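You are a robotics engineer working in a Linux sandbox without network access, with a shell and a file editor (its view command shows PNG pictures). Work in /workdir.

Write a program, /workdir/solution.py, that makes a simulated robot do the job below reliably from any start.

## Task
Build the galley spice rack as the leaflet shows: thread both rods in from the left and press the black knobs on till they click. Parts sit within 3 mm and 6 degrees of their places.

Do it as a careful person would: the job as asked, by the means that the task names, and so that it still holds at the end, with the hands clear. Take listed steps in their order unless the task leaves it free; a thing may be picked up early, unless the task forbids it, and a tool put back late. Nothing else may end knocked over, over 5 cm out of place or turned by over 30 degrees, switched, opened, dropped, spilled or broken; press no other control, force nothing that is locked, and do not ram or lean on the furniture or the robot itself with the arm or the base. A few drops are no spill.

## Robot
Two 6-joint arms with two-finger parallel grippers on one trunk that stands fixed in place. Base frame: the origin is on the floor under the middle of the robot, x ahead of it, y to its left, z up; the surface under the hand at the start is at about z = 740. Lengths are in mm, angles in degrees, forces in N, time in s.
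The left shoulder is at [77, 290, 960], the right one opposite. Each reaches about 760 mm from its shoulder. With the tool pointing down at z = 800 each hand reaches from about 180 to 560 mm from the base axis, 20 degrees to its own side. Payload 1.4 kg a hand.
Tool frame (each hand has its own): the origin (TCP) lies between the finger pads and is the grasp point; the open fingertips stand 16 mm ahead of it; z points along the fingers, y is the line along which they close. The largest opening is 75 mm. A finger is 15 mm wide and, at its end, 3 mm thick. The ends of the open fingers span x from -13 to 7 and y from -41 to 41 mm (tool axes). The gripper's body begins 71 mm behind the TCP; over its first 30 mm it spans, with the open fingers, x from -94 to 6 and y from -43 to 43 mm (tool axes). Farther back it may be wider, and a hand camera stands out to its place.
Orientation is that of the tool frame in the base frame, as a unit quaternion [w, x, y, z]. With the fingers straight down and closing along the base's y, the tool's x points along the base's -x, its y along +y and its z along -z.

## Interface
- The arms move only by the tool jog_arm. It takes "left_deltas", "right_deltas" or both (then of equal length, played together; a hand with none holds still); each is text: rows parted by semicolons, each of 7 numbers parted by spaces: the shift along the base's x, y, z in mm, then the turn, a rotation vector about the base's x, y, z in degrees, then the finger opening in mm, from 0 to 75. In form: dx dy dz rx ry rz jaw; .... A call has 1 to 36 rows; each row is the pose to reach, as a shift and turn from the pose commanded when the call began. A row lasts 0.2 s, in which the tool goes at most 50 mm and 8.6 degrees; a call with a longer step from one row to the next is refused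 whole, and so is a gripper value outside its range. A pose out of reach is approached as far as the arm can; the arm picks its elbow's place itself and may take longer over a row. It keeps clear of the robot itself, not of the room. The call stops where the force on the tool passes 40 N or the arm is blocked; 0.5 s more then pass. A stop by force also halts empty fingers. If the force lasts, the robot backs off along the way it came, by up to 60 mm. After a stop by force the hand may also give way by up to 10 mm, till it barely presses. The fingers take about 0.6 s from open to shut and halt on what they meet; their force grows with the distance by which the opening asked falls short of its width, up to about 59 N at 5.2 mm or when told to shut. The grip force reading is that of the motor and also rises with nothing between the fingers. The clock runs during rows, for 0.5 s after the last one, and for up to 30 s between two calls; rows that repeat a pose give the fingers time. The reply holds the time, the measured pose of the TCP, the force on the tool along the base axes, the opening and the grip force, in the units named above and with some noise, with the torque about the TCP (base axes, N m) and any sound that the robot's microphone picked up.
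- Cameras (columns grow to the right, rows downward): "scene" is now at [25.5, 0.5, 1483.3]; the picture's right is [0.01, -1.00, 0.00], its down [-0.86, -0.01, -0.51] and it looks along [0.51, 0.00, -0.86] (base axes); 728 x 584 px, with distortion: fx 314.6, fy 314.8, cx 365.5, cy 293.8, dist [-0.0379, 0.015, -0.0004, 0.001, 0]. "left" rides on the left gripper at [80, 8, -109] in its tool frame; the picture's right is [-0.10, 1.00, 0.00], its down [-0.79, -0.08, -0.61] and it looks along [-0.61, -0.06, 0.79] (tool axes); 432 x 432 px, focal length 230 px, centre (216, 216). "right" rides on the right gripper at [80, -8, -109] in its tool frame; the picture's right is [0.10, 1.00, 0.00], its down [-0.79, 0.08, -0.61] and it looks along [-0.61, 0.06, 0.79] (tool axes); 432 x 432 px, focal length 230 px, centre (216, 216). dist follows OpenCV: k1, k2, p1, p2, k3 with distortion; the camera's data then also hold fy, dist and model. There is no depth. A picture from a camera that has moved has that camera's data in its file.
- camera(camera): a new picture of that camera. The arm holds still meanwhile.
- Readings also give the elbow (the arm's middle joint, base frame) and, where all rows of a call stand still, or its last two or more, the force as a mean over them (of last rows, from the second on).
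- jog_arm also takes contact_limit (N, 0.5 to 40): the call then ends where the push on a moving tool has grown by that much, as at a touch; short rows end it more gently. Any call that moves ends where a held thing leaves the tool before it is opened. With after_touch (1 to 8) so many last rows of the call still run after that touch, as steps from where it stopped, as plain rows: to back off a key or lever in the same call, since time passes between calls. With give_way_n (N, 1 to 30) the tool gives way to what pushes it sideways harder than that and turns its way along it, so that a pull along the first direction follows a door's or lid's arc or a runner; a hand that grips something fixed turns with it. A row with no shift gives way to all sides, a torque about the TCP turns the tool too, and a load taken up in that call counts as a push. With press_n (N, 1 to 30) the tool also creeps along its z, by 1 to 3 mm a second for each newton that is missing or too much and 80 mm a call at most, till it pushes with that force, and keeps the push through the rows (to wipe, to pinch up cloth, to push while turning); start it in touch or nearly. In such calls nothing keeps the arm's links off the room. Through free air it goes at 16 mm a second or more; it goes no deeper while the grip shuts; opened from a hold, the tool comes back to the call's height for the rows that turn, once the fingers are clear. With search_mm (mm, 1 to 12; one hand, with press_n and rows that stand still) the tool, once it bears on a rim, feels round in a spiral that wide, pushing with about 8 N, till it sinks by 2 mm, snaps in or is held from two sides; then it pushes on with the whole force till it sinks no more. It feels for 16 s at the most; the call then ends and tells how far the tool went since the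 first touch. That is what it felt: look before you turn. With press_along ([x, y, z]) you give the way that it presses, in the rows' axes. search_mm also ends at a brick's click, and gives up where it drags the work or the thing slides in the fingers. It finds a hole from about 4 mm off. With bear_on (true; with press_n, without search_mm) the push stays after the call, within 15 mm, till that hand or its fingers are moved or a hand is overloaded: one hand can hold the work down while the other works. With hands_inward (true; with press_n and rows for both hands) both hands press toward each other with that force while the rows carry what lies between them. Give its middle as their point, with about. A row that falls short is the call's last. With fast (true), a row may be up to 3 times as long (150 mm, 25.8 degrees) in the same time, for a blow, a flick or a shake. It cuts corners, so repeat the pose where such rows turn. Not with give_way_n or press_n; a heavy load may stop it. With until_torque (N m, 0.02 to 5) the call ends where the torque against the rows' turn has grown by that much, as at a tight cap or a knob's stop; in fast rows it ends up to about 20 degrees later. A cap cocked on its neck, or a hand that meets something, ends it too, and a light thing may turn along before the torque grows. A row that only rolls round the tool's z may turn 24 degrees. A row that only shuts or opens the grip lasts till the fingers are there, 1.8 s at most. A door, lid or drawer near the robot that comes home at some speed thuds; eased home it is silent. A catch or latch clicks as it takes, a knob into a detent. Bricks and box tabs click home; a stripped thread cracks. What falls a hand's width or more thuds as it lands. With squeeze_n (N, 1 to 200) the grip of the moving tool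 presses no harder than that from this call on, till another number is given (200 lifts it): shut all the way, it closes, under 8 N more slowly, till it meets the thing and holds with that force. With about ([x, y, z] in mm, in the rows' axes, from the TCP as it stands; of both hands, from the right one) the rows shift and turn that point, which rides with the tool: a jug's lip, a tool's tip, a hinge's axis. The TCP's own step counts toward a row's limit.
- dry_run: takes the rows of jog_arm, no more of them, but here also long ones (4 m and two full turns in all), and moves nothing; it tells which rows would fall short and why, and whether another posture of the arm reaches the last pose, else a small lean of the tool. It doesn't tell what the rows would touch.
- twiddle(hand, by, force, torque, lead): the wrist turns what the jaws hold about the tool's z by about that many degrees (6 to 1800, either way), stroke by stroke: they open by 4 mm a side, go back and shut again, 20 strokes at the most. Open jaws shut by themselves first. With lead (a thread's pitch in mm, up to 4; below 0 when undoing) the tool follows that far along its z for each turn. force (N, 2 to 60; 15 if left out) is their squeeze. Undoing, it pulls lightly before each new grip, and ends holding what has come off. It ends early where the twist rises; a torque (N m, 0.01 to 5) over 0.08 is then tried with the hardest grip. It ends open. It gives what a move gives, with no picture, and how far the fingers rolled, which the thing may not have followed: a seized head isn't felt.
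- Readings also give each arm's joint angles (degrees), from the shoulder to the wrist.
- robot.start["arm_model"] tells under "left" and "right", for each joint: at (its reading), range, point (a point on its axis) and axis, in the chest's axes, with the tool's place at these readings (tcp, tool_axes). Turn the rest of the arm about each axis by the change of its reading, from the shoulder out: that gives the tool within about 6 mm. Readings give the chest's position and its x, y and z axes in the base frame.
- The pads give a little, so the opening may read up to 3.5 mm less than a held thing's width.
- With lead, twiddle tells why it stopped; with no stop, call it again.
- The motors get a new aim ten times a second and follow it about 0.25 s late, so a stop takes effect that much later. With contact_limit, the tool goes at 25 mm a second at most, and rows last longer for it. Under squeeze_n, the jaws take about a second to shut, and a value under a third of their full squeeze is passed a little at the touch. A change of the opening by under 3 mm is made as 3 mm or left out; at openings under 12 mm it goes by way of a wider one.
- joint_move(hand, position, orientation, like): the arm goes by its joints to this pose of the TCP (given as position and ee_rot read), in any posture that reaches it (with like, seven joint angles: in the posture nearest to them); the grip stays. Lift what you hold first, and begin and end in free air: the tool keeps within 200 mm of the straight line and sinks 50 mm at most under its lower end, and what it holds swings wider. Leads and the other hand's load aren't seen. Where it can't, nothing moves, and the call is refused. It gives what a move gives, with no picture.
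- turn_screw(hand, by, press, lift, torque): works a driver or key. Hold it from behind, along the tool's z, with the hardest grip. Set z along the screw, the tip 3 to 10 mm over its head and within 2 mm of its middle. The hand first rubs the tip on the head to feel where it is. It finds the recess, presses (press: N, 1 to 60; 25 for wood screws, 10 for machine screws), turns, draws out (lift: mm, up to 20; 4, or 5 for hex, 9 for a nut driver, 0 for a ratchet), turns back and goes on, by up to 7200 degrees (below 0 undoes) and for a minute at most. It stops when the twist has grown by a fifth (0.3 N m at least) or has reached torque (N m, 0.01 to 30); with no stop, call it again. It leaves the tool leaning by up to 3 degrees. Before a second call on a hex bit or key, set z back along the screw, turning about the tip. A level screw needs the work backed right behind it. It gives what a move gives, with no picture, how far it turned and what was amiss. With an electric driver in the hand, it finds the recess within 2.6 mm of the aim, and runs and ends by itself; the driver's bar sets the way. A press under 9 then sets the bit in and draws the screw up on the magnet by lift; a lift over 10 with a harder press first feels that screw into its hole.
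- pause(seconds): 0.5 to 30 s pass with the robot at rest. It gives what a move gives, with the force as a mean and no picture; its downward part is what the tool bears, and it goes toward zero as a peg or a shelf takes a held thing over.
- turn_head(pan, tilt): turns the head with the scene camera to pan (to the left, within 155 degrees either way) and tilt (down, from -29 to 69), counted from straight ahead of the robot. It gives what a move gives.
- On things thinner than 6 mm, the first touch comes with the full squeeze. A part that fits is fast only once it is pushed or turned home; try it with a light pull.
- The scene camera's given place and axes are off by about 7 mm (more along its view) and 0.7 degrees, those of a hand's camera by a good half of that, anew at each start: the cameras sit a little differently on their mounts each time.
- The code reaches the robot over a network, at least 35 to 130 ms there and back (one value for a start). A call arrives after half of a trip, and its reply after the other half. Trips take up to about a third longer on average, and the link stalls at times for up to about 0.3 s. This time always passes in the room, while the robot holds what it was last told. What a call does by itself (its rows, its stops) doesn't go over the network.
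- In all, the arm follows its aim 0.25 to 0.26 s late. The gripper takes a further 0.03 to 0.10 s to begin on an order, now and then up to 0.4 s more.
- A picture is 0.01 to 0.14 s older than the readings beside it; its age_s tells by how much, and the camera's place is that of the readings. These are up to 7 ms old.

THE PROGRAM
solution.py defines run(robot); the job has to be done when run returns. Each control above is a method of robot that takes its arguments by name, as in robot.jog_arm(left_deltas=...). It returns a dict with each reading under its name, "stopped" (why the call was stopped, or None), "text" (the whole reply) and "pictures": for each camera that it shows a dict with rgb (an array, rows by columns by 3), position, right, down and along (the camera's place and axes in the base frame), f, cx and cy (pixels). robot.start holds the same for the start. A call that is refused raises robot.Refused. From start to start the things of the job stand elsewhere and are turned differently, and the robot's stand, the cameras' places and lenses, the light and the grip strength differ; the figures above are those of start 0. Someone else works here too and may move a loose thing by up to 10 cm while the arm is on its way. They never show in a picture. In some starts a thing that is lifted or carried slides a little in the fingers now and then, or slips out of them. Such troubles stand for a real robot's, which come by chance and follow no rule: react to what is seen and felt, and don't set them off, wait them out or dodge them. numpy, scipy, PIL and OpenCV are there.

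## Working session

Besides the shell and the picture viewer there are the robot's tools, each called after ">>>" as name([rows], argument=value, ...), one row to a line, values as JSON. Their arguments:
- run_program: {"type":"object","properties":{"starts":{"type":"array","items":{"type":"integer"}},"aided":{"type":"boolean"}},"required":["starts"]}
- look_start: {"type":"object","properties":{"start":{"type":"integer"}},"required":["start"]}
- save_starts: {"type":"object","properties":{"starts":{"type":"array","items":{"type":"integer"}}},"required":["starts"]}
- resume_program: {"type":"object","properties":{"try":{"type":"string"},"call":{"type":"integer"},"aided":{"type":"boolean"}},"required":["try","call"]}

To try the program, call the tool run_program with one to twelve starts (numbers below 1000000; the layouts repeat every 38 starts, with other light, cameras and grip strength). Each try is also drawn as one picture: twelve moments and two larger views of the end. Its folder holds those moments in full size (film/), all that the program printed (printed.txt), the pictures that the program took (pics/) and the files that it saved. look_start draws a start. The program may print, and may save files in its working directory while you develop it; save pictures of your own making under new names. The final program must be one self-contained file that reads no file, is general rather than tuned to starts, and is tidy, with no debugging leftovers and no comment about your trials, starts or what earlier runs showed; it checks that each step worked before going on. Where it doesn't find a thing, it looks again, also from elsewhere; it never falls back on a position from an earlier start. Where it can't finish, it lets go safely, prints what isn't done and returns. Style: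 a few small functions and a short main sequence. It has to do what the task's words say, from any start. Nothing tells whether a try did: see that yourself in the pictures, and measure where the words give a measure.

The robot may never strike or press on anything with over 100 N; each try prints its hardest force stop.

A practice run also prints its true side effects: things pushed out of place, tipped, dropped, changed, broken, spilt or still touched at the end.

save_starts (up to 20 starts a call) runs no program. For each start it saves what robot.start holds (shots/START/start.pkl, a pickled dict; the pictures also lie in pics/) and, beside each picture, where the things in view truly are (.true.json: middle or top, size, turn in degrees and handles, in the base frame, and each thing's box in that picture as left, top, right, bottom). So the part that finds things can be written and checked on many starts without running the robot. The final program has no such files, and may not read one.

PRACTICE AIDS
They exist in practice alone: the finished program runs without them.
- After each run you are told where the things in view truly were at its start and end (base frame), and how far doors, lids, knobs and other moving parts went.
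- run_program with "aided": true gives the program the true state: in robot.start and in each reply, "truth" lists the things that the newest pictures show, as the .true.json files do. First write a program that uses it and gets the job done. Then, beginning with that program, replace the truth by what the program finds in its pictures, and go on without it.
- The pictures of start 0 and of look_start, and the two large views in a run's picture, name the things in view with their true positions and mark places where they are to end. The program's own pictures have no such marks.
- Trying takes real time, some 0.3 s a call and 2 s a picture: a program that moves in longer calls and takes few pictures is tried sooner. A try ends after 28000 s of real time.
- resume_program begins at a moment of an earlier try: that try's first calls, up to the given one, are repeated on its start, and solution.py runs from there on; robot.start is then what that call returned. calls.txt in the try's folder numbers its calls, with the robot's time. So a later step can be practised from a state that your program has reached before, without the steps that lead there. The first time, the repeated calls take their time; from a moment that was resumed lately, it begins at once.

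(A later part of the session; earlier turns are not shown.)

View /workdir/pics/m.png

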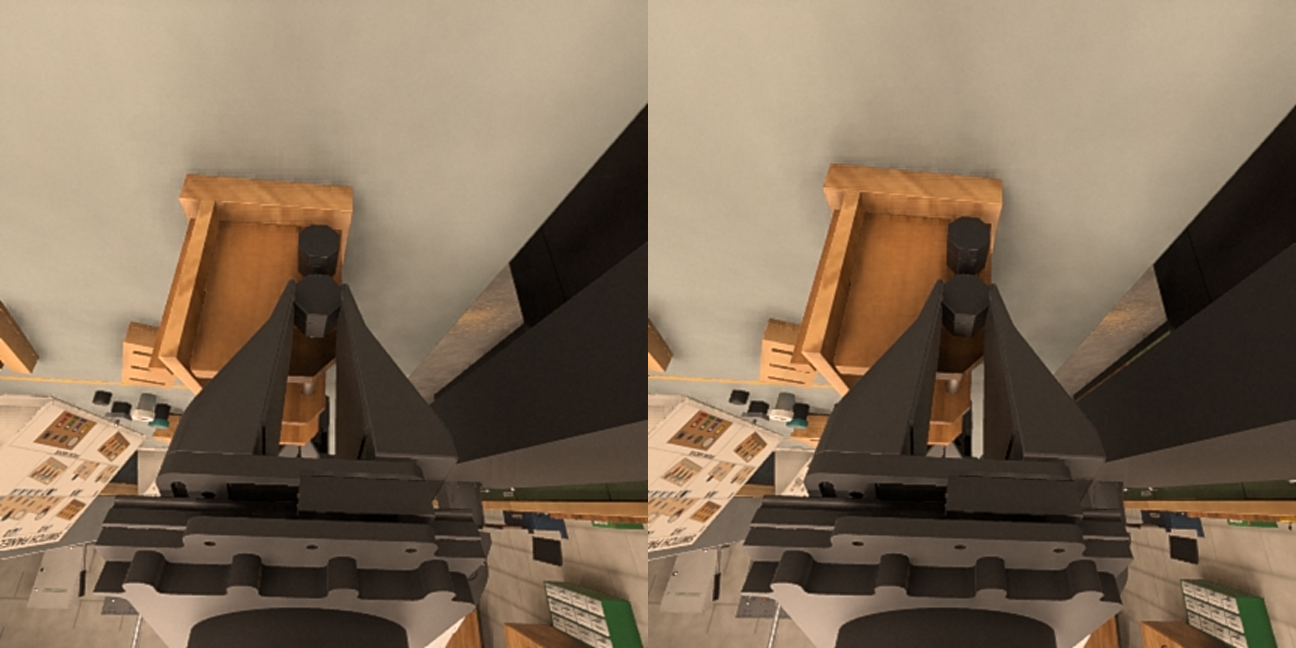

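>>> run_program(starts=[134,135,136,137,138,139,140,141,142,143,144,145])

```text
start 134: the program ran to its end; ended at 1240 s after 587 calls; force stops 0; side effects: none; picture: runs/098_start134/film.png
truly, at the start (base frame, mm): spice rack base middle [377.0, -36.0, 749.0], turned 9.0 degrees; rack upright middle [430.0, 230.0, 797.0], turned -124.0 degrees; rack upright middle [401.0, 187.0, 797.0], turned -124.0 degrees; rack upright middle [371.0, 145.0, 797.0], turned -124.0 degrees; rack back board middle [561.0, 153.0, 788.0], turned -103.0 degrees; guard rail rod middle [571.0, -133.0, 761.0], turned -88.0 degrees; guard rail rod middle [618.0, -131.0, 761.0], turned -88.0 degrees; rail end knob middle [464.0, -166.0, 750.0], turned 121.0 degrees; rail end knob middle [458.0, -266.0, 750.0], turned 122.0 degrees; upright holder middle [395.0, 191.0, 751.0], turned -124.0 degrees; rail rest middle [594.0, -129.0, 751.0], turned -88.0 degrees; back board holder middle [561.0, 153.0, 752.0], turned -103.0 degrees; battery gauge middle [430.0, 390.0, 759.0], turned -90.0 degrees; power outlet middle [515.0, 330.0, 760.0], turned -90.0 degrees; charging outlet middle [515.0, 400.0, 760.0], turned -90.0 degrees
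truly, at the end (base frame, mm): spice rack base middle [361.0, -57.0, 749.0], turned -94.0 degrees; rack upright middle [355.0, -157.0, 793.0], turned -94.0 degrees; rack upright middle [369.0, 42.0, 793.0], turned -94.0 degrees; rack upright middle [362.0, -58.0, 792.0], turned -94.0 degrees; rack back board middle [390.0, -60.0, 801.0], turned -94.0 degrees; guard rail rod middle [334.0, -59.0, 817.0], turned 176.0 degrees; guard rail rod middle [334.0, -57.0, 785.0], turned 176.0 degrees; rail end knob middle [326.0, -170.0, 785.0], turned 176.0 degrees; rail end knob middle [325.0, -172.0, 817.0], turned 176.0 degrees; battery gauge middle [430.0, 390.0, 759.0], turned -90.0 degrees; upright holder middle [395.0, 192.0, 751.0], turned -124.0 degrees; charging outlet middle [515.0, 400.0, 760.0], turned -90.0 degrees; power outlet middle [515.0, 330.0, 760.0], turned -90.0 degrees; switch panel middle [470.0, 585.0, 765.0], turned -90.0 degrees; dimmer unit middle [590.0, 400.0, 762.0], turned -90.0 degrees; dimmer knob middle [590.0, 330.0, 750.0], turned -90.0 degrees

start 135: the program ran to its end; ended at 1406 s after 663 calls; force stops 0; side effects: none; picture: runs/098_start135/film.png
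truly, at the start (base frame, mm): spice rack base middle [488.0, -77.0, 749.0], turned 71.0 degrees; rack upright middle [513.0, 234.0, 797.0], turned -83.0 degrees; rack upright middle [519.0, 183.0, 797.0], turned -83.0 degrees; rack upright middle [525.0, 131.0, 797.0], turned -83.0 degrees; rack back board middle [624.0, 123.0, 788.0], turned -96.0 degrees; guard rail rod middle [633.0, -158.0, 761.0], turned -101.0 degrees; guard rail rod middle [680.0, -167.0, 761.0], turned -101.0 degrees; rail end knob middle [566.0, -280.0, 750.0], turned 128.0 degrees; rail end knob middle [425.0, -243.0, 750.0], turned 79.0 degrees; battery gauge middle [480.0, 390.0, 759.0], turned -90.0 degrees; switch panel middle [520.0, 585.0, 765.0], turned -90.0 degrees; charging outlet middle [565.0, 400.0, 760.0], turned -90.0 degrees; rail rest middle [657.0, -160.0, 751.0], turned -101.0 degrees; power outlet middle [565.0, 330.0, 760.0], turned -90.0 degrees; upright holder middle [512.0, 182.0, 751.0], turned -83.0 degrees; dimmer unit middle [640.0, 400.0, 762.0], turned -90.0 degrees
truly, at the end (base frame, mm): spice rack base middle [324.0, -20.0, 749.0], turned -83.0 degrees; rack upright middle [325.0, -20.0, 792.0], turned -83.0 degrees; rack upright middle [337.0, -119.0, 792.0], turned -83.0 degrees; rack upright middle [313.0, 79.0, 793.0], turned -83.0 degrees; rack back board middle [353.0, -16.0, 801.0], turned -83.0 degrees; guard rail rod middle [298.0, -27.0, 785.0], turned -173.0 degrees; guard rail rod middle [298.0, -26.0, 817.0], turned -173.0 degrees; rail end knob middle [311.0, -138.0, 817.0], turned 9.0 degrees; rail end knob middle [311.0, -138.0, 785.0], turned 7.0 degrees; battery gauge middle [480.0, 390.0, 759.0], turned -90.0 degrees; charging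 outlet middle [565.0, 400.0, 760.0], turned -90.0 degrees; power outlet middle [565.0, 330.0, 760.0], turned -90.0 degrees; upright holder middle [506.0, 179.0, 751.0], turned -87.0 degrees; switch panel middle [520.0, 585.0, 765.0], turned -90.0 degrees; dimmer unit middle [640.0, 400.0, 762.0], turned -90.0 degrees

start 136: the program ran to its end; ended at 1893 s after 879 calls; force stops 0; side effects: none; picture: runs/098_start136/film.png
truly, at the start (base frame, mm): spice rack base middle [437.0, 46.0, 749.0], turned 31.0 degrees; rack upright middle [535.0, 294.0, 797.0], turned -120.0 degrees; rack upright middle [509.0, 249.0, 797.0], turned -120.0 degrees; rack upright middle [483.0, 204.0, 797.0], turned -120.0 degrees; rack back board middle [636.0, 236.0, 788.0], turned -104.0 degrees; guard rail rod middle [658.0, -58.0, 761.0], turned -104.0 degrees; guard rail rod middle [705.0, -69.0, 761.0], turned -104.0 degrees; rail end knob middle [559.0, -110.0, 750.0], turned 129.0 degrees; rail end knob middle [474.0, -240.0, 750.0], turned 103.0 degrees; battery gauge middle [530.0, 490.0, 759.0], turned -90.0 degrees; upright holder middle [503.0, 253.0, 751.0], turned -120.0 degrees; charging outlet middle [615.0, 500.0, 760.0], turned -90.0 degrees; power outlet middle [615.0, 430.0, 760.0], turned -90.0 degrees
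truly, at the end (base frame, mm): spice rack base middle [322.0, -25.0, 749.0], turned -89.0 degrees; rack upright middle [322.0, 75.0, 792.0], turned -89.0 degrees; rack upright middle [325.0, -124.0, 793.0], turned -89.0 degrees; rack upright middle [323.0, -25.0, 792.0], turned -90.0 degrees; rack back board middle [351.0, -24.0, 801.0], turned 91.0 degrees; guard rail rod middle [295.0, -27.0, 785.0], turned -179.0 degrees; guard rail rod middle [295.0, -28.0, 817.0], turned -179.0 degrees; rail end knob middle [297.0, -141.0, 817.0], turned -178.0 degrees; rail end knob middle [297.0, -140.0, 785.0], turned -179.0 degrees; upright holder middle [503.0, 252.0, 751.0], turned -120.0 degrees; battery gauge middle [530.0, 490.0, 759.0], turned -90.0 degrees; power outlet middle [615.0, 430.0, 760.0], turned -90.0 degrees; charging outlet middle [615.0, 500.0, 760.0], turned -90.0 degrees

start 137: the program ran to its end; ended at 1363 s after 616 calls; force stops 0; side effects: none; picture: runs/098_start137/film.png
truly, at the start (base frame, mm): spice rack base middle [364.0, 44.0, 749.0], turned 7.0 degrees; rack upright middle [376.0, 278.0, 797.0], turned -65.0 degrees; rack upright middle [398.0, 231.0, 797.0], turned -65.0 degrees; rack upright middle [420.0, 183.0, 797.0], turned -65.0 degrees; rack back board middle [556.0, 221.0, 788.0], turned -98.0 degrees; guard rail rod middle [557.0, -102.0, 761.0], turned -79.0 degrees; guard rail rod middle [604.0, -93.0, 761.0], turned -79.0 degrees; rail end knob middle [430.0, -109.0, 750.0], turned 59.0 degrees; rail end knob middle [381.0, -232.0, 750.0], turned 74.0 degrees; battery gauge middle [480.0, 440.0, 759.0], turned -90.0 degrees; upright holder middle [391.0, 228.0, 751.0], turned -65.0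 degrees; switch panel middle [520.0, 635.0, 765.0], turned -90.0 degrees; charging outlet middle [565.0, 450.0, 760.0], turned -90.0 degrees; power outlet middle [565.0, 380.0, 760.0], turned -90.0 degrees; dimmer unit middle [640.0, 450.0, 762.0], turned -90.0 degrees
truly, at the end (base frame, mm): spice rack base middle [321.0, -24.0, 749.0], turned -80.0 degrees; rack upright middle [305.0, 74.0, 793.0], turned -80.0 degrees; rack upright middle [340.0, -123.0, 792.0], turned -80.0 degrees; rack upright middle [322.0, -24.0, 792.0], turned -81.0 degrees; rack back board middle [350.0, -20.0, 801.0], turned -80.0 degrees; guard rail rod middle [295.0, -32.0, 785.0], turned -170.0 degrees; guard rail rod middle [296.0, -33.0, 817.0], turned -170.0 degrees; rail end knob middle [315.0, -144.0, 817.0], turned 25.0 degrees; rail end knob middle [314.0, -143.0, 785.0], turned 11.0 degrees; upright holder middle [391.0, 227.0, 751.0], turned -65.0 degrees; battery gauge middle [480.0, 440.0, 759.0], turned -90.0 degrees; power outlet middle [565.0, 380.0, 760.0], turned -90.0 degrees; charging outlet middle [565.0, 450.0, 760.0], turned -90.0 degrees; back board holder middle [557.0, 221.0, 752.0], turned -96.0 degrees; switch panel middle [520.0, 635.0, 765.0], turned -90.0 degrees

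start 138: the program ran to its end; ended at 1249 s after 578 calls; force stops 0; side effects: none; picture: runs/098_start138/film.png
truly, at the start (base frame, mm): spice rack base middle [440.0, -15.0, 749.0], turned -167.0 degrees; rack upright middle [522.0, 239.0, 797.0], turned -127.0 degrees; rack upright middle [490.0, 198.0, 797.0], turned -127.0 degrees; rack upright middle [459.0, 156.0, 797.0], turned -127.0 degrees; rack back board middle [622.0, 105.0, 788.0], turned -93.0 degrees; guard rail rod middle [611.0, -165.0, 761.0], turned -94.0 degrees; guard rail rod middle [659.0, -169.0, 761.0], turned -94.0 degrees; rail end knob middle [495.0, -147.0, 750.0], turned 78.0 degrees; rail end knob middle [395.0, -158.0, 750.0], turned 53.0 degrees; battery gauge middle [480.0, 440.0, 759.0], turned -90.0 degrees; charging outlet middle [565.0, 450.0, 760.0], turned -90.0 degrees; switch panel middle [520.0, 635.0, 765.0], turned -90.0 degrees; rail rest middle [635.0, -165.0, 751.0], turned -94.0 degrees; power outlet middle [565.0, 380.0, 760.0], turned -90.0 degrees; upright holder middle [485.0, 202.0, 751.0], turned -127.0 degrees; dimmer unit middle [640.0, 450.0, 762.0], turned -90.0 degrees
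truly, at the end (base frame, mm): spice rack base middle [322.0, -8.0, 749.0], turned -91.0 degrees; rack upright middle [326.0, 92.0, 792.0], turned -91.0 degrees; rack upright middle [321.0, -108.0, 793.0], turned -92.0 degrees; rack upright middle [323.0, -8.0, 792.0], turned -92.0 degrees; rack back board middle [351.0, -8.0, 801.0], turned -91.0 degrees; guard rail rod middle [295.0, -9.0, 785.0], turned 178.0 degrees; guard rail rod middle [295.0, -10.0, 817.0], turned 178.0 degrees; rail end knob middle [292.0, -123.0, 817.0], turned -3.0 degrees; rail end knob middle [292.0, -121.0, 785.0], turned -2.0 degrees; battery gauge middle [480.0, 440.0, 759.0], turned -90.0 degrees; upright holder middle [484.0, 202.0, 751.0], turned -127.0 degrees; power outlet middle [565.0, 380.0, 760.0], turned -90.0 degrees; charging outlet middle [565.0, 450.0, 760.0], turned -90.0 degrees; switch panel middle [520.0, 635.0, 765.0], turned -90.0 degrees; dimmer knob middle [640.0, 380.0, 750.0], turned -90.0 degrees

start 139: the program ran to its end; ended at 1235 s after 579 calls; force stops 0; side effects: none; picture: runs/098_start139/film.png
truly, at the start (base frame, mm): spice rack base middle [443.0, -88.0, 749.0], turned -40.0 degrees; rack upright middle [505.0, 211.0, 797.0], turned -109.0 degrees; rack upright middle [488.0, 162.0, 797.0], turned -109.0 degrees; rack upright middle [471.0, 113.0, 797.0], turned -109.0 degrees; rack back board middle [631.0, 12.0, 788.0], turned -98.0 degrees; guard rail rod middle [600.0, -248.0, 761.0], turned -90.0 degrees; guard rail rod middle [648.0, -248.0, 761.0], turned -90.0 degrees; rail end knob middle [362.0, -262.0, 750.0], turned 95.0 degrees; rail end knob middle [521.0, -285.0, 750.0], turned 125.0 degrees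; battery gauge middle [480.0, 340.0, 759.0], turned -90.0 degrees; switch panel middle [520.0, 535.0, 765.0], turned -90.0 degrees; charging outlet middle [565.0, 350.0, 760.0], turned -90.0 degrees; rail rest middle [624.0, -245.0, 751.0], turned -90.0 degrees; power outlet middle [565.0, 280.0, 760.0], turned -90.0 degrees; upright holder middle [481.0, 164.0, 751.0], turned -109.0 degrees; dimmer unit middle [640.0, 350.0, 762.0], turned -90.0 degrees
truly, at the end (base frame, mm): spice rack base middle [297.0, -26.0, 749.0], turned -90.0 degrees; rack upright middle [299.0, 74.0, 792.0], turned -90.0 degrees; rack upright middle [298.0, -26.0, 792.0], turned -91.0 degrees; rack upright middle [297.0, -126.0, 792.0], turned -91.0 degrees; rack back board middle [326.0, -26.0, 801.0], turned -90.0 degrees; guard rail rod middle [270.0, -29.0, 785.0], turned 179.0 degrees; guard rail rod middle [270.0, -29.0, 817.0], turned -1.0 degrees; rail end knob middle [269.0, -141.0, 785.0], turned 179.0 degrees; rail end knob middle [269.0, -141.0, 817.0], turned 12.0 degrees; battery gauge middle [480.0, 340.0, 759.0], turned -90.0 degrees; charging outlet middle [565.0, 350.0, 760.0], turned -90.0 degrees; upright holder middle [481.0, 164.0, 751.0], turned -109.0 degrees; switch panel middle [520.0, 535.0, 765.0], turned -90.0 degrees; power outlet middle [565.0, 280.0, 760.0], turned -90.0 degrees; dimmer unit middle [640.0, 350.0, 762.0], turned -90.0 degrees; dimmer knob middle [640.0, 280.0, 750.0], turned -90.0 degrees

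start 140: the program ran to its end; ended at 1051 s after 477 calls; force stops 0; side effects: none; picture: runs/098_start140/film.png
truly, at the start (base frame, mm): spice rack base middle [339.0, -84.0, 749.0], turned 27.0 degrees; rack upright middle [318.0, 235.0, 797.0], turned -68.0 degrees; rack upright middle [338.0, 187.0, 797.0], turned -68.0 degrees; rack upright middle [358.0, 138.0, 797.0], turned -68.0 degrees; rack back board middle [509.0, 149.0, 788.0], turned -92.0 degrees; guard rail rod middle [562.0, -167.0, 761.0], turned -77.0 degrees; guard rail rod middle [609.0, -157.0, 761.0], turned -77.0 degrees; rail end knob middle [499.0, -278.0, 750.0], turned 120.0 degrees; rail end knob middle [501.0, -222.0, 750.0], turned 106.0 degrees; upright holder middle [332.0, 184.0, 751.0], turned -68.0 degrees; back board holder middle [509.0, 149.0, 752.0], turned -92.0 degrees; rail rest middle [585.0, -160.0, 751.0], turned -77.0 degrees; power outlet middle [515.0, 330.0, 760.0], turned -90.0 degrees; battery gauge middle [430.0, 390.0, 759.0], turned -90.0 degrees; charging outlet middle [515.0, 400.0, 760.0], turned -90.0 degrees; dimmer knob middle [590.0, 330.0, 750.0], turned -90.0 degrees
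truly, at the end (base frame, mm): spice rack base middle [334.0, -67.0, 749.0], turned -81.0 degrees; rack upright middle [335.0, -67.0, 792.0], turned -81.0 degrees; rack upright middle [319.0, 31.0, 793.0], turned -81.0 degrees; rack upright middle [351.0, -166.0, 792.0], turned -81.0 degrees; rack back board middle [363.0, -63.0, 801.0], turned -81.0 degrees; guard rail rod middle [308.0, -73.0, 785.0], turned -171.0 degrees; guard rail rod middle [308.0, -75.0, 817.0], turned -171.0 degrees; rail end knob middle [326.0, -186.0, 817.0], turned -176.0 degrees; rail end knob middle [326.0, -185.0, 785.0], turned 14.0 degrees; battery gauge middle [430.0, 390.0, 759.0], turned -90.0 degrees; charging outlet middle [515.0, 400.0, 760.0], turned -90.0 degrees; power outlet middle [515.0, 330.0, 760.0], turned -90.0 degrees; upright holder middle [334.0, 149.0, 751.0], turned -67.0 degrees; switch panel middle [470.0, 585.0, 765.0], turned -90.0 degrees; dimmer unit middle [590.0, 400.0, 762.0], turned -90.0 degrees; dimmer knob middle [590.0, 330.0, 750.0], turned -90.0 degrees

start 141: the program ran to its end; ended at 1230 s after 558 calls; force stops 0; side effects: none; picture: runs/098_start141/film.png
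truly, at the start (base frame, mm): spice rack base middle [405.0, -65.0, 749.0], turned -113.0 degrees; rack upright middle [504.0, 263.0, 797.0], turned -103.0 degrees; rack upright middle [492.0, 213.0, 797.0], turned -103.0 degrees; rack upright middle [481.0, 162.0, 797.0], turned -103.0 degrees; rack back board middle [604.0, 113.0, 788.0], turned -100.0 degrees; guard rail rod middle [579.0, -240.0, 761.0], turned -97.0 degrees; guard rail rod middle [627.0, -246.0, 761.0], turned -97.0 degrees; rail end knob middle [447.0, -237.0, 750.0], turned 68.0 degrees; rail end knob middle [523.0, -256.0, 750.0], turned 102.0 degrees; battery gauge middle [480.0, 390.0, 759.0], turned -90.0 degrees; switch panel middle [520.0, 585.0, 765.0], turned -90.0 degrees; charging outlet middle [565.0, 400.0, 760.0], turned -90.0 degrees; power outlet middle [565.0, 330.0, 760.0], turned -90.0 degrees; upright holder middle [485.0, 214.0, 751.0], turned -103.0 degrees; dimmer unit middle [640.0, 400.0, 762.0], turned -90.0 degrees
truly, at the end (base frame, mm): spice rack base middle [304.0, -14.0, 749.0], turned -91.0 degrees; rack upright middle [307.0, 85.0, 793.0], turned -91.0 degrees; rack upright middle [305.0, -14.0, 792.0], turned -91.0 degrees; rack upright middle [303.0, -114.0, 793.0], turned -91.0 degrees; rack back board middle [333.0, -15.0, 801.0], turned -91.0 degrees; guard rail rod middle [277.0, -15.0, 785.0], turned 179.0 degrees; guard rail rod middle [277.0, -17.0, 817.0], turned 179.0 degrees; rail end knob middle [275.0, -128.0, 785.0], turned -5.0 degrees; rail end knob middle [275.0, -130.0, 817.0], turned -180.0 degrees; battery gauge middle [480.0, 390.0, 759.0], turned -90.0 degrees; upright holder middle [485.0, 214.0, 751.0], turned -103.0 degrees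; power outlet middle [565.0, 330.0, 760.0], turned -90.0 degrees; charging outlet middle [565.0, 400.0, 760.0], turned -90.0 degrees; switch panel middle [520.0, 585.0, 765.0], turned -90.0 degrees; dimmer unit middle [640.0, 400.0, 762.0], turned -90.0 degrees; dimmer knob middle [640.0, 330.0, 750.0], turned -90.0 degrees

start 142: the program ran to its end; ended at 1291 s after 592 calls; force stops 0; side effects: none; picture: runs/098_start142/film.png
truly, at the start (base frame, mm): spice rack base middle [361.0, -80.0, 749.0], turned 36.0 degrees; rack upright middle [447.0, 208.0, 797.0], turned -84.0 degrees; rack upright middle [452.0, 156.0, 797.0], turned -84.0 degrees; rack upright middle [458.0, 104.0, 797.0], turned -84.0 degrees; rack back board middle [676.0, 7.0, 788.0], turned -92.0 degrees; guard rail rod middle [582.0, -293.0, 761.0], turned -78.0 degrees; guard rail rod middle [629.0, -283.0, 761.0], turned -78.0 degrees; rail end knob middle [395.0, -284.0, 750.0], turned 82.0 degrees; rail end knob middle [496.0, -388.0, 750.0], turned 91.0 degrees; battery gauge middle [480.0, 340.0, 759.0], turned -90.0 degrees; switch panel middle [520.0, 535.0, 765.0], turned -90.0 degrees; charging outlet middle [565.0, 350.0, 760.0], turned -90.0 degrees; power outlet middle [565.0, 280.0, 760.0], turned -90.0 degrees; upright holder middle [445.0, 155.0, 751.0], turned -84.0 degrees; dimmer unit middle [640.0, 350.0, 762.0], turned -90.0 degrees; dimmer knob middle [640.0, 280.0, 750.0], turned -90.0 degrees
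truly, at the end (base frame, mm): spice rack base middle [314.0, -19.0, 749.0], turned -88.0 degrees; rack upright middle [315.0, -19.0, 792.0], turned -89.0 degrees; rack upright middle [312.0, 81.0, 793.0], turned -88.0 degrees; rack upright middle [318.0, -119.0, 792.0], turned -88.0 degrees; rack back board middle [343.0, -18.0, 801.0], turned -88.0 degrees; guard rail rod middle [287.0, -23.0, 785.0], turned 2.0 degrees; guard rail rod middle [287.0, -23.0, 817.0], turned 2.0 degrees; rail end knob middle [290.0, -135.0, 785.0], turned -178.0 degrees; rail end knob middle [290.0, -136.0, 817.0], turned 176.0 degrees; battery gauge middle [480.0, 340.0, 759.0], turned -90.0 degrees; upright holder middle [445.0, 155.0, 751.0], turned -84.0 degrees; charging outlet middle [565.0, 350.0, 760.0], turned -90.0 degrees; switch panel middle [520.0, 535.0, 765.0], turned -90.0 degrees; power outlet middle [565.0, 280.0, 760.0], turned -90.0 degrees; rail rest middle [604.0, -285.0, 751.0], turned -78.0 degrees; dimmer unit middle [640.0, 350.0, 762.0], turned -90.0 degrees

start 143: the program ran to its end; ended at 1080 s after 495 calls; force stops 0; side effects: none; picture: runs/098_start143/film.png
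truly, at the start (base frame, mm): spice rack base middle [359.0, 43.0, 749.0], turned -22.0 degrees; rack upright middle [464.0, 324.0, 797.0], turned -76.0 degrees; rack upright middle [477.0, 273.0, 797.0], turned -76.0 degrees; rack upright middle [490.0, 223.0, 797.0], turned -76.0 degrees; rack back board middle [600.0, 241.0, 788.0], turned -72.0 degrees; guard rail rod middle [537.0, -134.0, 761.0], turned -101.0 degrees; guard rail rod middle [584.0, -143.0, 761.0], turned -100.0 degrees; rail end knob middle [399.0, -126.0, 750.0], turned 67.0 degrees; rail end knob middle [405.0, -218.0, 750.0], turned 57.0 degrees; battery gauge middle [430.0, 490.0, 759.0], turned -90.0 degrees; charging outlet middle [515.0, 500.0, 760.0], turned -90.0 degrees; power outlet middle [515.0, 430.0, 760.0], turned -90.0 degrees; switch panel middle [470.0, 685.0, 765.0], turned -90.0 degrees; upright holder middle [470.0, 272.0, 751.0], turned -76.0 degrees; dimmer unit middle [590.0, 500.0, 762.0], turned -90.0 degrees; dimmer knob middle [590.0, 430.0, 750.0], turned -90.0 degrees
truly, at the end (base frame, mm): spice rack base middle [325.0, -16.0, 749.0], turned -89.0 degrees; rack upright middle [324.0, 84.0, 792.0], turned -88.0 degrees; rack upright middle [326.0, -16.0, 792.0], turned -89.0 degrees; rack upright middle [328.0, -115.0, 793.0], turned -89.0 degrees; rack back board middle [354.0, -15.0, 801.0], turned -89.0 degrees; guard rail rod middle [298.0, -19.0, 817.0], turned -179.0 degrees; guard rail rod middle [298.0, -19.0, 785.0], turned -179.0 degrees; rail end knob middle [300.0, -132.0, 786.0], turned -179.0 degrees; rail end knob middle [300.0, -132.0, 817.0], turned -162.0 degrees; battery gauge middle [430.0, 490.0, 759.0], turned -90.0 degrees;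 upright holder middle [470.0, 271.0, 751.0], turned -76.0 degrees; power outlet middle [515.0, 430.0, 760.0], turned -90.0 degrees; charging outlet middle [515.0, 500.0, 760.0], turned -90.0 degrees; dimmer knob middle [590.0, 430.0, 750.0], turned -90.0 degrees; dimmer unit middle [590.0, 500.0, 762.0], turned -90.0 degrees; back board holder middle [598.0, 241.0, 752.0], turned -72.0 degrees

start 144: the program ran to its end; ended at 1245 s after 562 calls; force stops 0; side effects: none; picture: runs/098_start144/film.png
truly, at the start (base frame, mm): spice rack base middle [362.0, -115.0, 749.0], turned 151.0 degrees; rack upright middle [505.0, 242.0, 797.0], turned -118.0 degrees; rack upright middle [480.0, 196.0, 797.0], turned -118.0 degrees; rack upright middle [455.0, 150.0, 797.0], turned -118.0 degrees; rack back board middle [618.0, 79.0, 788.0], turned -108.0 degrees; guard rail rod middle [528.0, -165.0, 761.0], turned -94.0 degrees; guard rail rod middle [575.0, -168.0, 761.0], turned -94.0 degrees; rail end knob middle [463.0, -258.0, 750.0], turned 95.0 degrees; rail end knob middle [322.0, -279.0, 750.0], turned 112.0 degrees; battery gauge middle [430.0, 390.0, 759.0], turned -90.0 degrees; charging outlet middle [515.0, 400.0, 760.0], turned -90.0 degrees; switch panel middle [470.0, 585.0, 765.0], turned -90.0 degrees; rail rest middle [552.0, -164.0, 751.0], turned -94.0 degrees; power outlet middle [515.0, 330.0, 760.0], turned -90.0 degrees; upright holder middle [474.0, 199.0, 751.0], turned -118.0 degrees; dimmer unit middle [590.0, 400.0, 762.0], turned -90.0 degrees
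truly, at the end (base frame, mm): spice rack base middle [325.0, -14.0, 749.0], turned -84.0 degrees; rack upright middle [336.0, -113.0, 793.0], turned -84.0 degrees; rack upright middle [326.0, -14.0, 792.0], turned -84.0 degrees; rack upright middle [315.0, 85.0, 793.0], turned -84.0 degrees; rack back board middle [354.0, -11.0, 801.0], turned -84.0 degrees; guard rail rod middle [298.0, -20.0, 785.0], turned -174.0 degrees; guard rail rod middle [298.0, -21.0, 817.0], turned -174.0 degrees; rail end knob middle [310.0, -133.0, 817.0], turned 12.0 degrees; rail end knob middle [310.0, -132.0, 785.0], turned -174.0 degrees; battery gauge middle [430.0, 390.0, 759.0], turned -90.0 degrees; charging outlet middle [515.0, 400.0, 760.0], turned -90.0 degrees; power outlet middle [515.0, 330.0, 760.0], turned -90.0 degrees; upright holder middle [474.0, 199.0, 751.0], turned -118.0 degrees; switch panel middle [470.0, 585.0, 765.0], turned -90.0 degrees; dimmer unit middle [590.0, 400.0, 762.0], turned -90.0 degrees; dimmer knob middle [590.0, 330.0, 750.0], turned -90.0 degrees

start 145: the program ran to its end; ended at 1062 s after 510 calls; force stops 0; side effects: none; picture: runs/098_start145/film.png
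truly, at the start (base frame, mm): spice rack base middle [416.0, -37.0, 749.0], turned 42.0 degrees; rack upright middle [451.0, 225.0, 797.0], turned -92.0 degrees; rack upright middle [448.0, 173.0, 797.0], turned -92.0 degrees; rack upright middle [446.0, 121.0, 797.0], turned -92.0 degrees; rack back board middle [591.0, 65.0, 788.0], turned -77.0 degrees; guard rail rod middle [566.0, -203.0, 761.0], turned -90.0 degrees; guard rail rod middle [614.0, -203.0, 761.0], turned -90.0 degrees; rail end knob middle [483.0, -284.0, 750.0], turned 106.0 degrees; rail end knob middle [386.0, -338.0, 750.0], turned 73.0 degrees; upright holder middle [441.0, 173.0, 751.0], turned -92.0 degrees; back board holder middle [591.0, 65.0, 752.0], turned -77.0 degrees; power outlet middle [515.0, 330.0, 760.0], turned -90.0 degrees; battery gauge middle [430.0, 390.0, 759.0], turned -90.0 degrees; charging outlet middle [515.0, 400.0, 760.0], turned -90.0 degrees; dimmer knob middle [590.0, 330.0, 750.0], turned -90.0 degrees; rail rest middle [590.0, -200.0, 751.0], turned -90.0 degrees
truly, at the end (base frame, mm): spice rack base middle [337.0, -17.0, 749.0], turned -78.0 degrees; rack upright middle [317.0, 81.0, 792.0], turned -78.0 degrees; rack upright middle [358.0, -114.0, 793.0], turned -78.0 degrees; rack upright middle [338.0, -17.0, 792.0], turned -78.0 degrees; rack back board middle [365.0, -11.0, 801.0], turned -78.0 degrees; guard rail rod middle [311.0, -24.0, 785.0], turned -168.0 degrees; guard rail rod middle [310.0, -24.0, 817.0], turned -168.0 degrees; rail end knob middle [334.0, -134.0, 817.0], turned -165.0 degrees; rail end knob middle [334.0, -134.0, 785.0], turned -1.0 degrees; battery gauge middle [430.0, 390.0, 759.0], turned -90.0 degrees; charging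 outlet middle [515.0, 400.0, 760.0], turned -90.0 degrees; power outlet middle [515.0, 330.0, 760.0], turned -90.0 degrees; upright holder middle [441.0, 173.0, 751.0], turned -93.0 degrees; switch panel middle [470.0, 585.0, 765.0], turned -90.0 degrees; dimmer unit middle [590.0, 400.0, 762.0], turned -90.0 degrees; dimmer knob middle [590.0, 330.0, 750.0], turned -90.0 degrees
```

```bash
cd /workdir; cat runs/098_start*/printed.txt; cmp solution.py old/solution_14a.py; cat dev/lint.py; sed -n 1,45p solution.py; grep -n -i "LOG\|HOOK\|open(\|pickle\|truth\|start [0-9]\|run [0-9]\|TODO\|debug" solution.py
```

```text
import ast,sys,re,builtins,collections
src=open(sys.argv[1]).read(); tree=ast.parse(src)
print('lines',src.count('\n'),'longest',max(map(len,src.split('\n'))))
for w in ('LOG','HOOK','show(','truth','open(','pickle','print('): 
    hits=[i+1 for i,l in enumerate(src.split('\n')) if w in l]
    if hits: print(w,hits)
loads=collections.Counter(n.id for n in ast.walk(tree) if isinstance(n,ast.Name) and isinstance(n.ctx,ast.Load))
attrs=collections.Counter(n.attr for n in ast.walk(tree) if isinstance(n,ast.Attribute) and isinstance(n.ctx,ast.Load))
for n in ast.walk(tree):
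    if isinstance(n,(ast.FunctionDef,ast.ClassDef)) and not loads[n.name] and not attrs[n.name] and not n.name.startswith('__') and n.name!='run': print('unused def',n.name)
    if isinstance(n,ast.Attribute) and isinstance(n.ctx,ast.Store) and not attrs[n.attr] and f'"{n.attr}"' not in src: print('unused attr',n.attr,n.lineno)
    if isinstance(n,(ast.Import,ast.ImportFrom)):
        for a in n.names:
            if not loads[(a.asname or a.name)]: print('unused import',a.name)
for n in tree.body:
    if isinstance(n,ast.Assign):
        for t in ast.walk(n):
            if isinstance(t,ast.Name) and isinstance(t.ctx,ast.Store) and not loads[t.id]: print('unused global',t.id)
for f in ast.walk(tree):
    if isinstance(f,ast.FunctionDef):
        L={n.id for n in ast.walk(f) if isinstance(n,ast.Name) and isinstance(n.ctx,ast.Load)}
        S={n.id for n in ast.walk(f) if isinstance(n,ast.Name) and isinstance(n.ctx,ast.Store)}|{a.arg for a in f.args.args}
        for v in S-L-{'_','self'}: print('unused local',f.name,v)
defined={n.id for n in ast.walk(tree) if isinstance(n,ast.Name) and isinstance(n.ctx,ast.Store)}|{n.name for n in ast.walk(tree) if isinstance(n,(ast.FunctionDef,ast.ClassDef))}|{a.arg for n in ast.walk(tree) if isinstance(n,ast.arguments) for a in n.args+n.kwonlyargs+[x for x in (n.vararg,n.kwarg) if x]}|{(a.asname or a.name) for n in ast.walk(tree) if isinstance(n,(ast.Import,ast.ImportFrom)) for a in n.names}|{n.name for n in ast.walk(tree) if isinstance(n,ast.ExceptHandler)}
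print('undefined',set(loads)-defined-set(dir(builtins)))
"""Builds the galley spice rack: base, three uprights, back board, two rods, two knobs."""
import collections
import contextlib
import functools
import itertools
import re

import cv2
import numpy as np
from scipy.linalg import block_diag
from scipy.ndimage import minimum_filter
from scipy.spatial import ConvexHull, cKDTree
from scipy.spatial.transform import Rotation

TABLE = 740.0
EX, EY, EZ = np.eye(3)


class Trouble(Exception):
    """A step did not work out."""


class NoWay(Trouble):
    """An arm can't get to a pose."""


class Lost(Trouble):
    """A thing is not where it was thought to be."""

    def __init__(self, body):
        super().__init__(f"the {body.name} is not where it was")
        self.body = body


def require(condition, complaint):
    if not condition:
        raise Trouble(complaint)


# ---------------------------------------------------------------- poses (4 x 4, mm, degrees)

def unit(v):
    return np.asarray(v, float) / (np.linalg.norm(v, axis=-1, keepdims=True) + 1e-12)


351:    hues = np.log(pixels[:, [0, 2]] / pixels[:, [1]])
372:        self.tone = {**self.stuff, "black": -2.5 * np.log(self.light + 12)}
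378:        rise = cv2.morphologyEx(self.light, cv2.MORPH_TOPHAT, np.ones((11, 11))) / (self.light + 20)
2306:    todo = steps(shop)
2307:    for name, done, step in todo:
2310:            print(f"Stopped: {trouble}. Not done:", ", ".join([name] + [later[0] for later in todo]))
```

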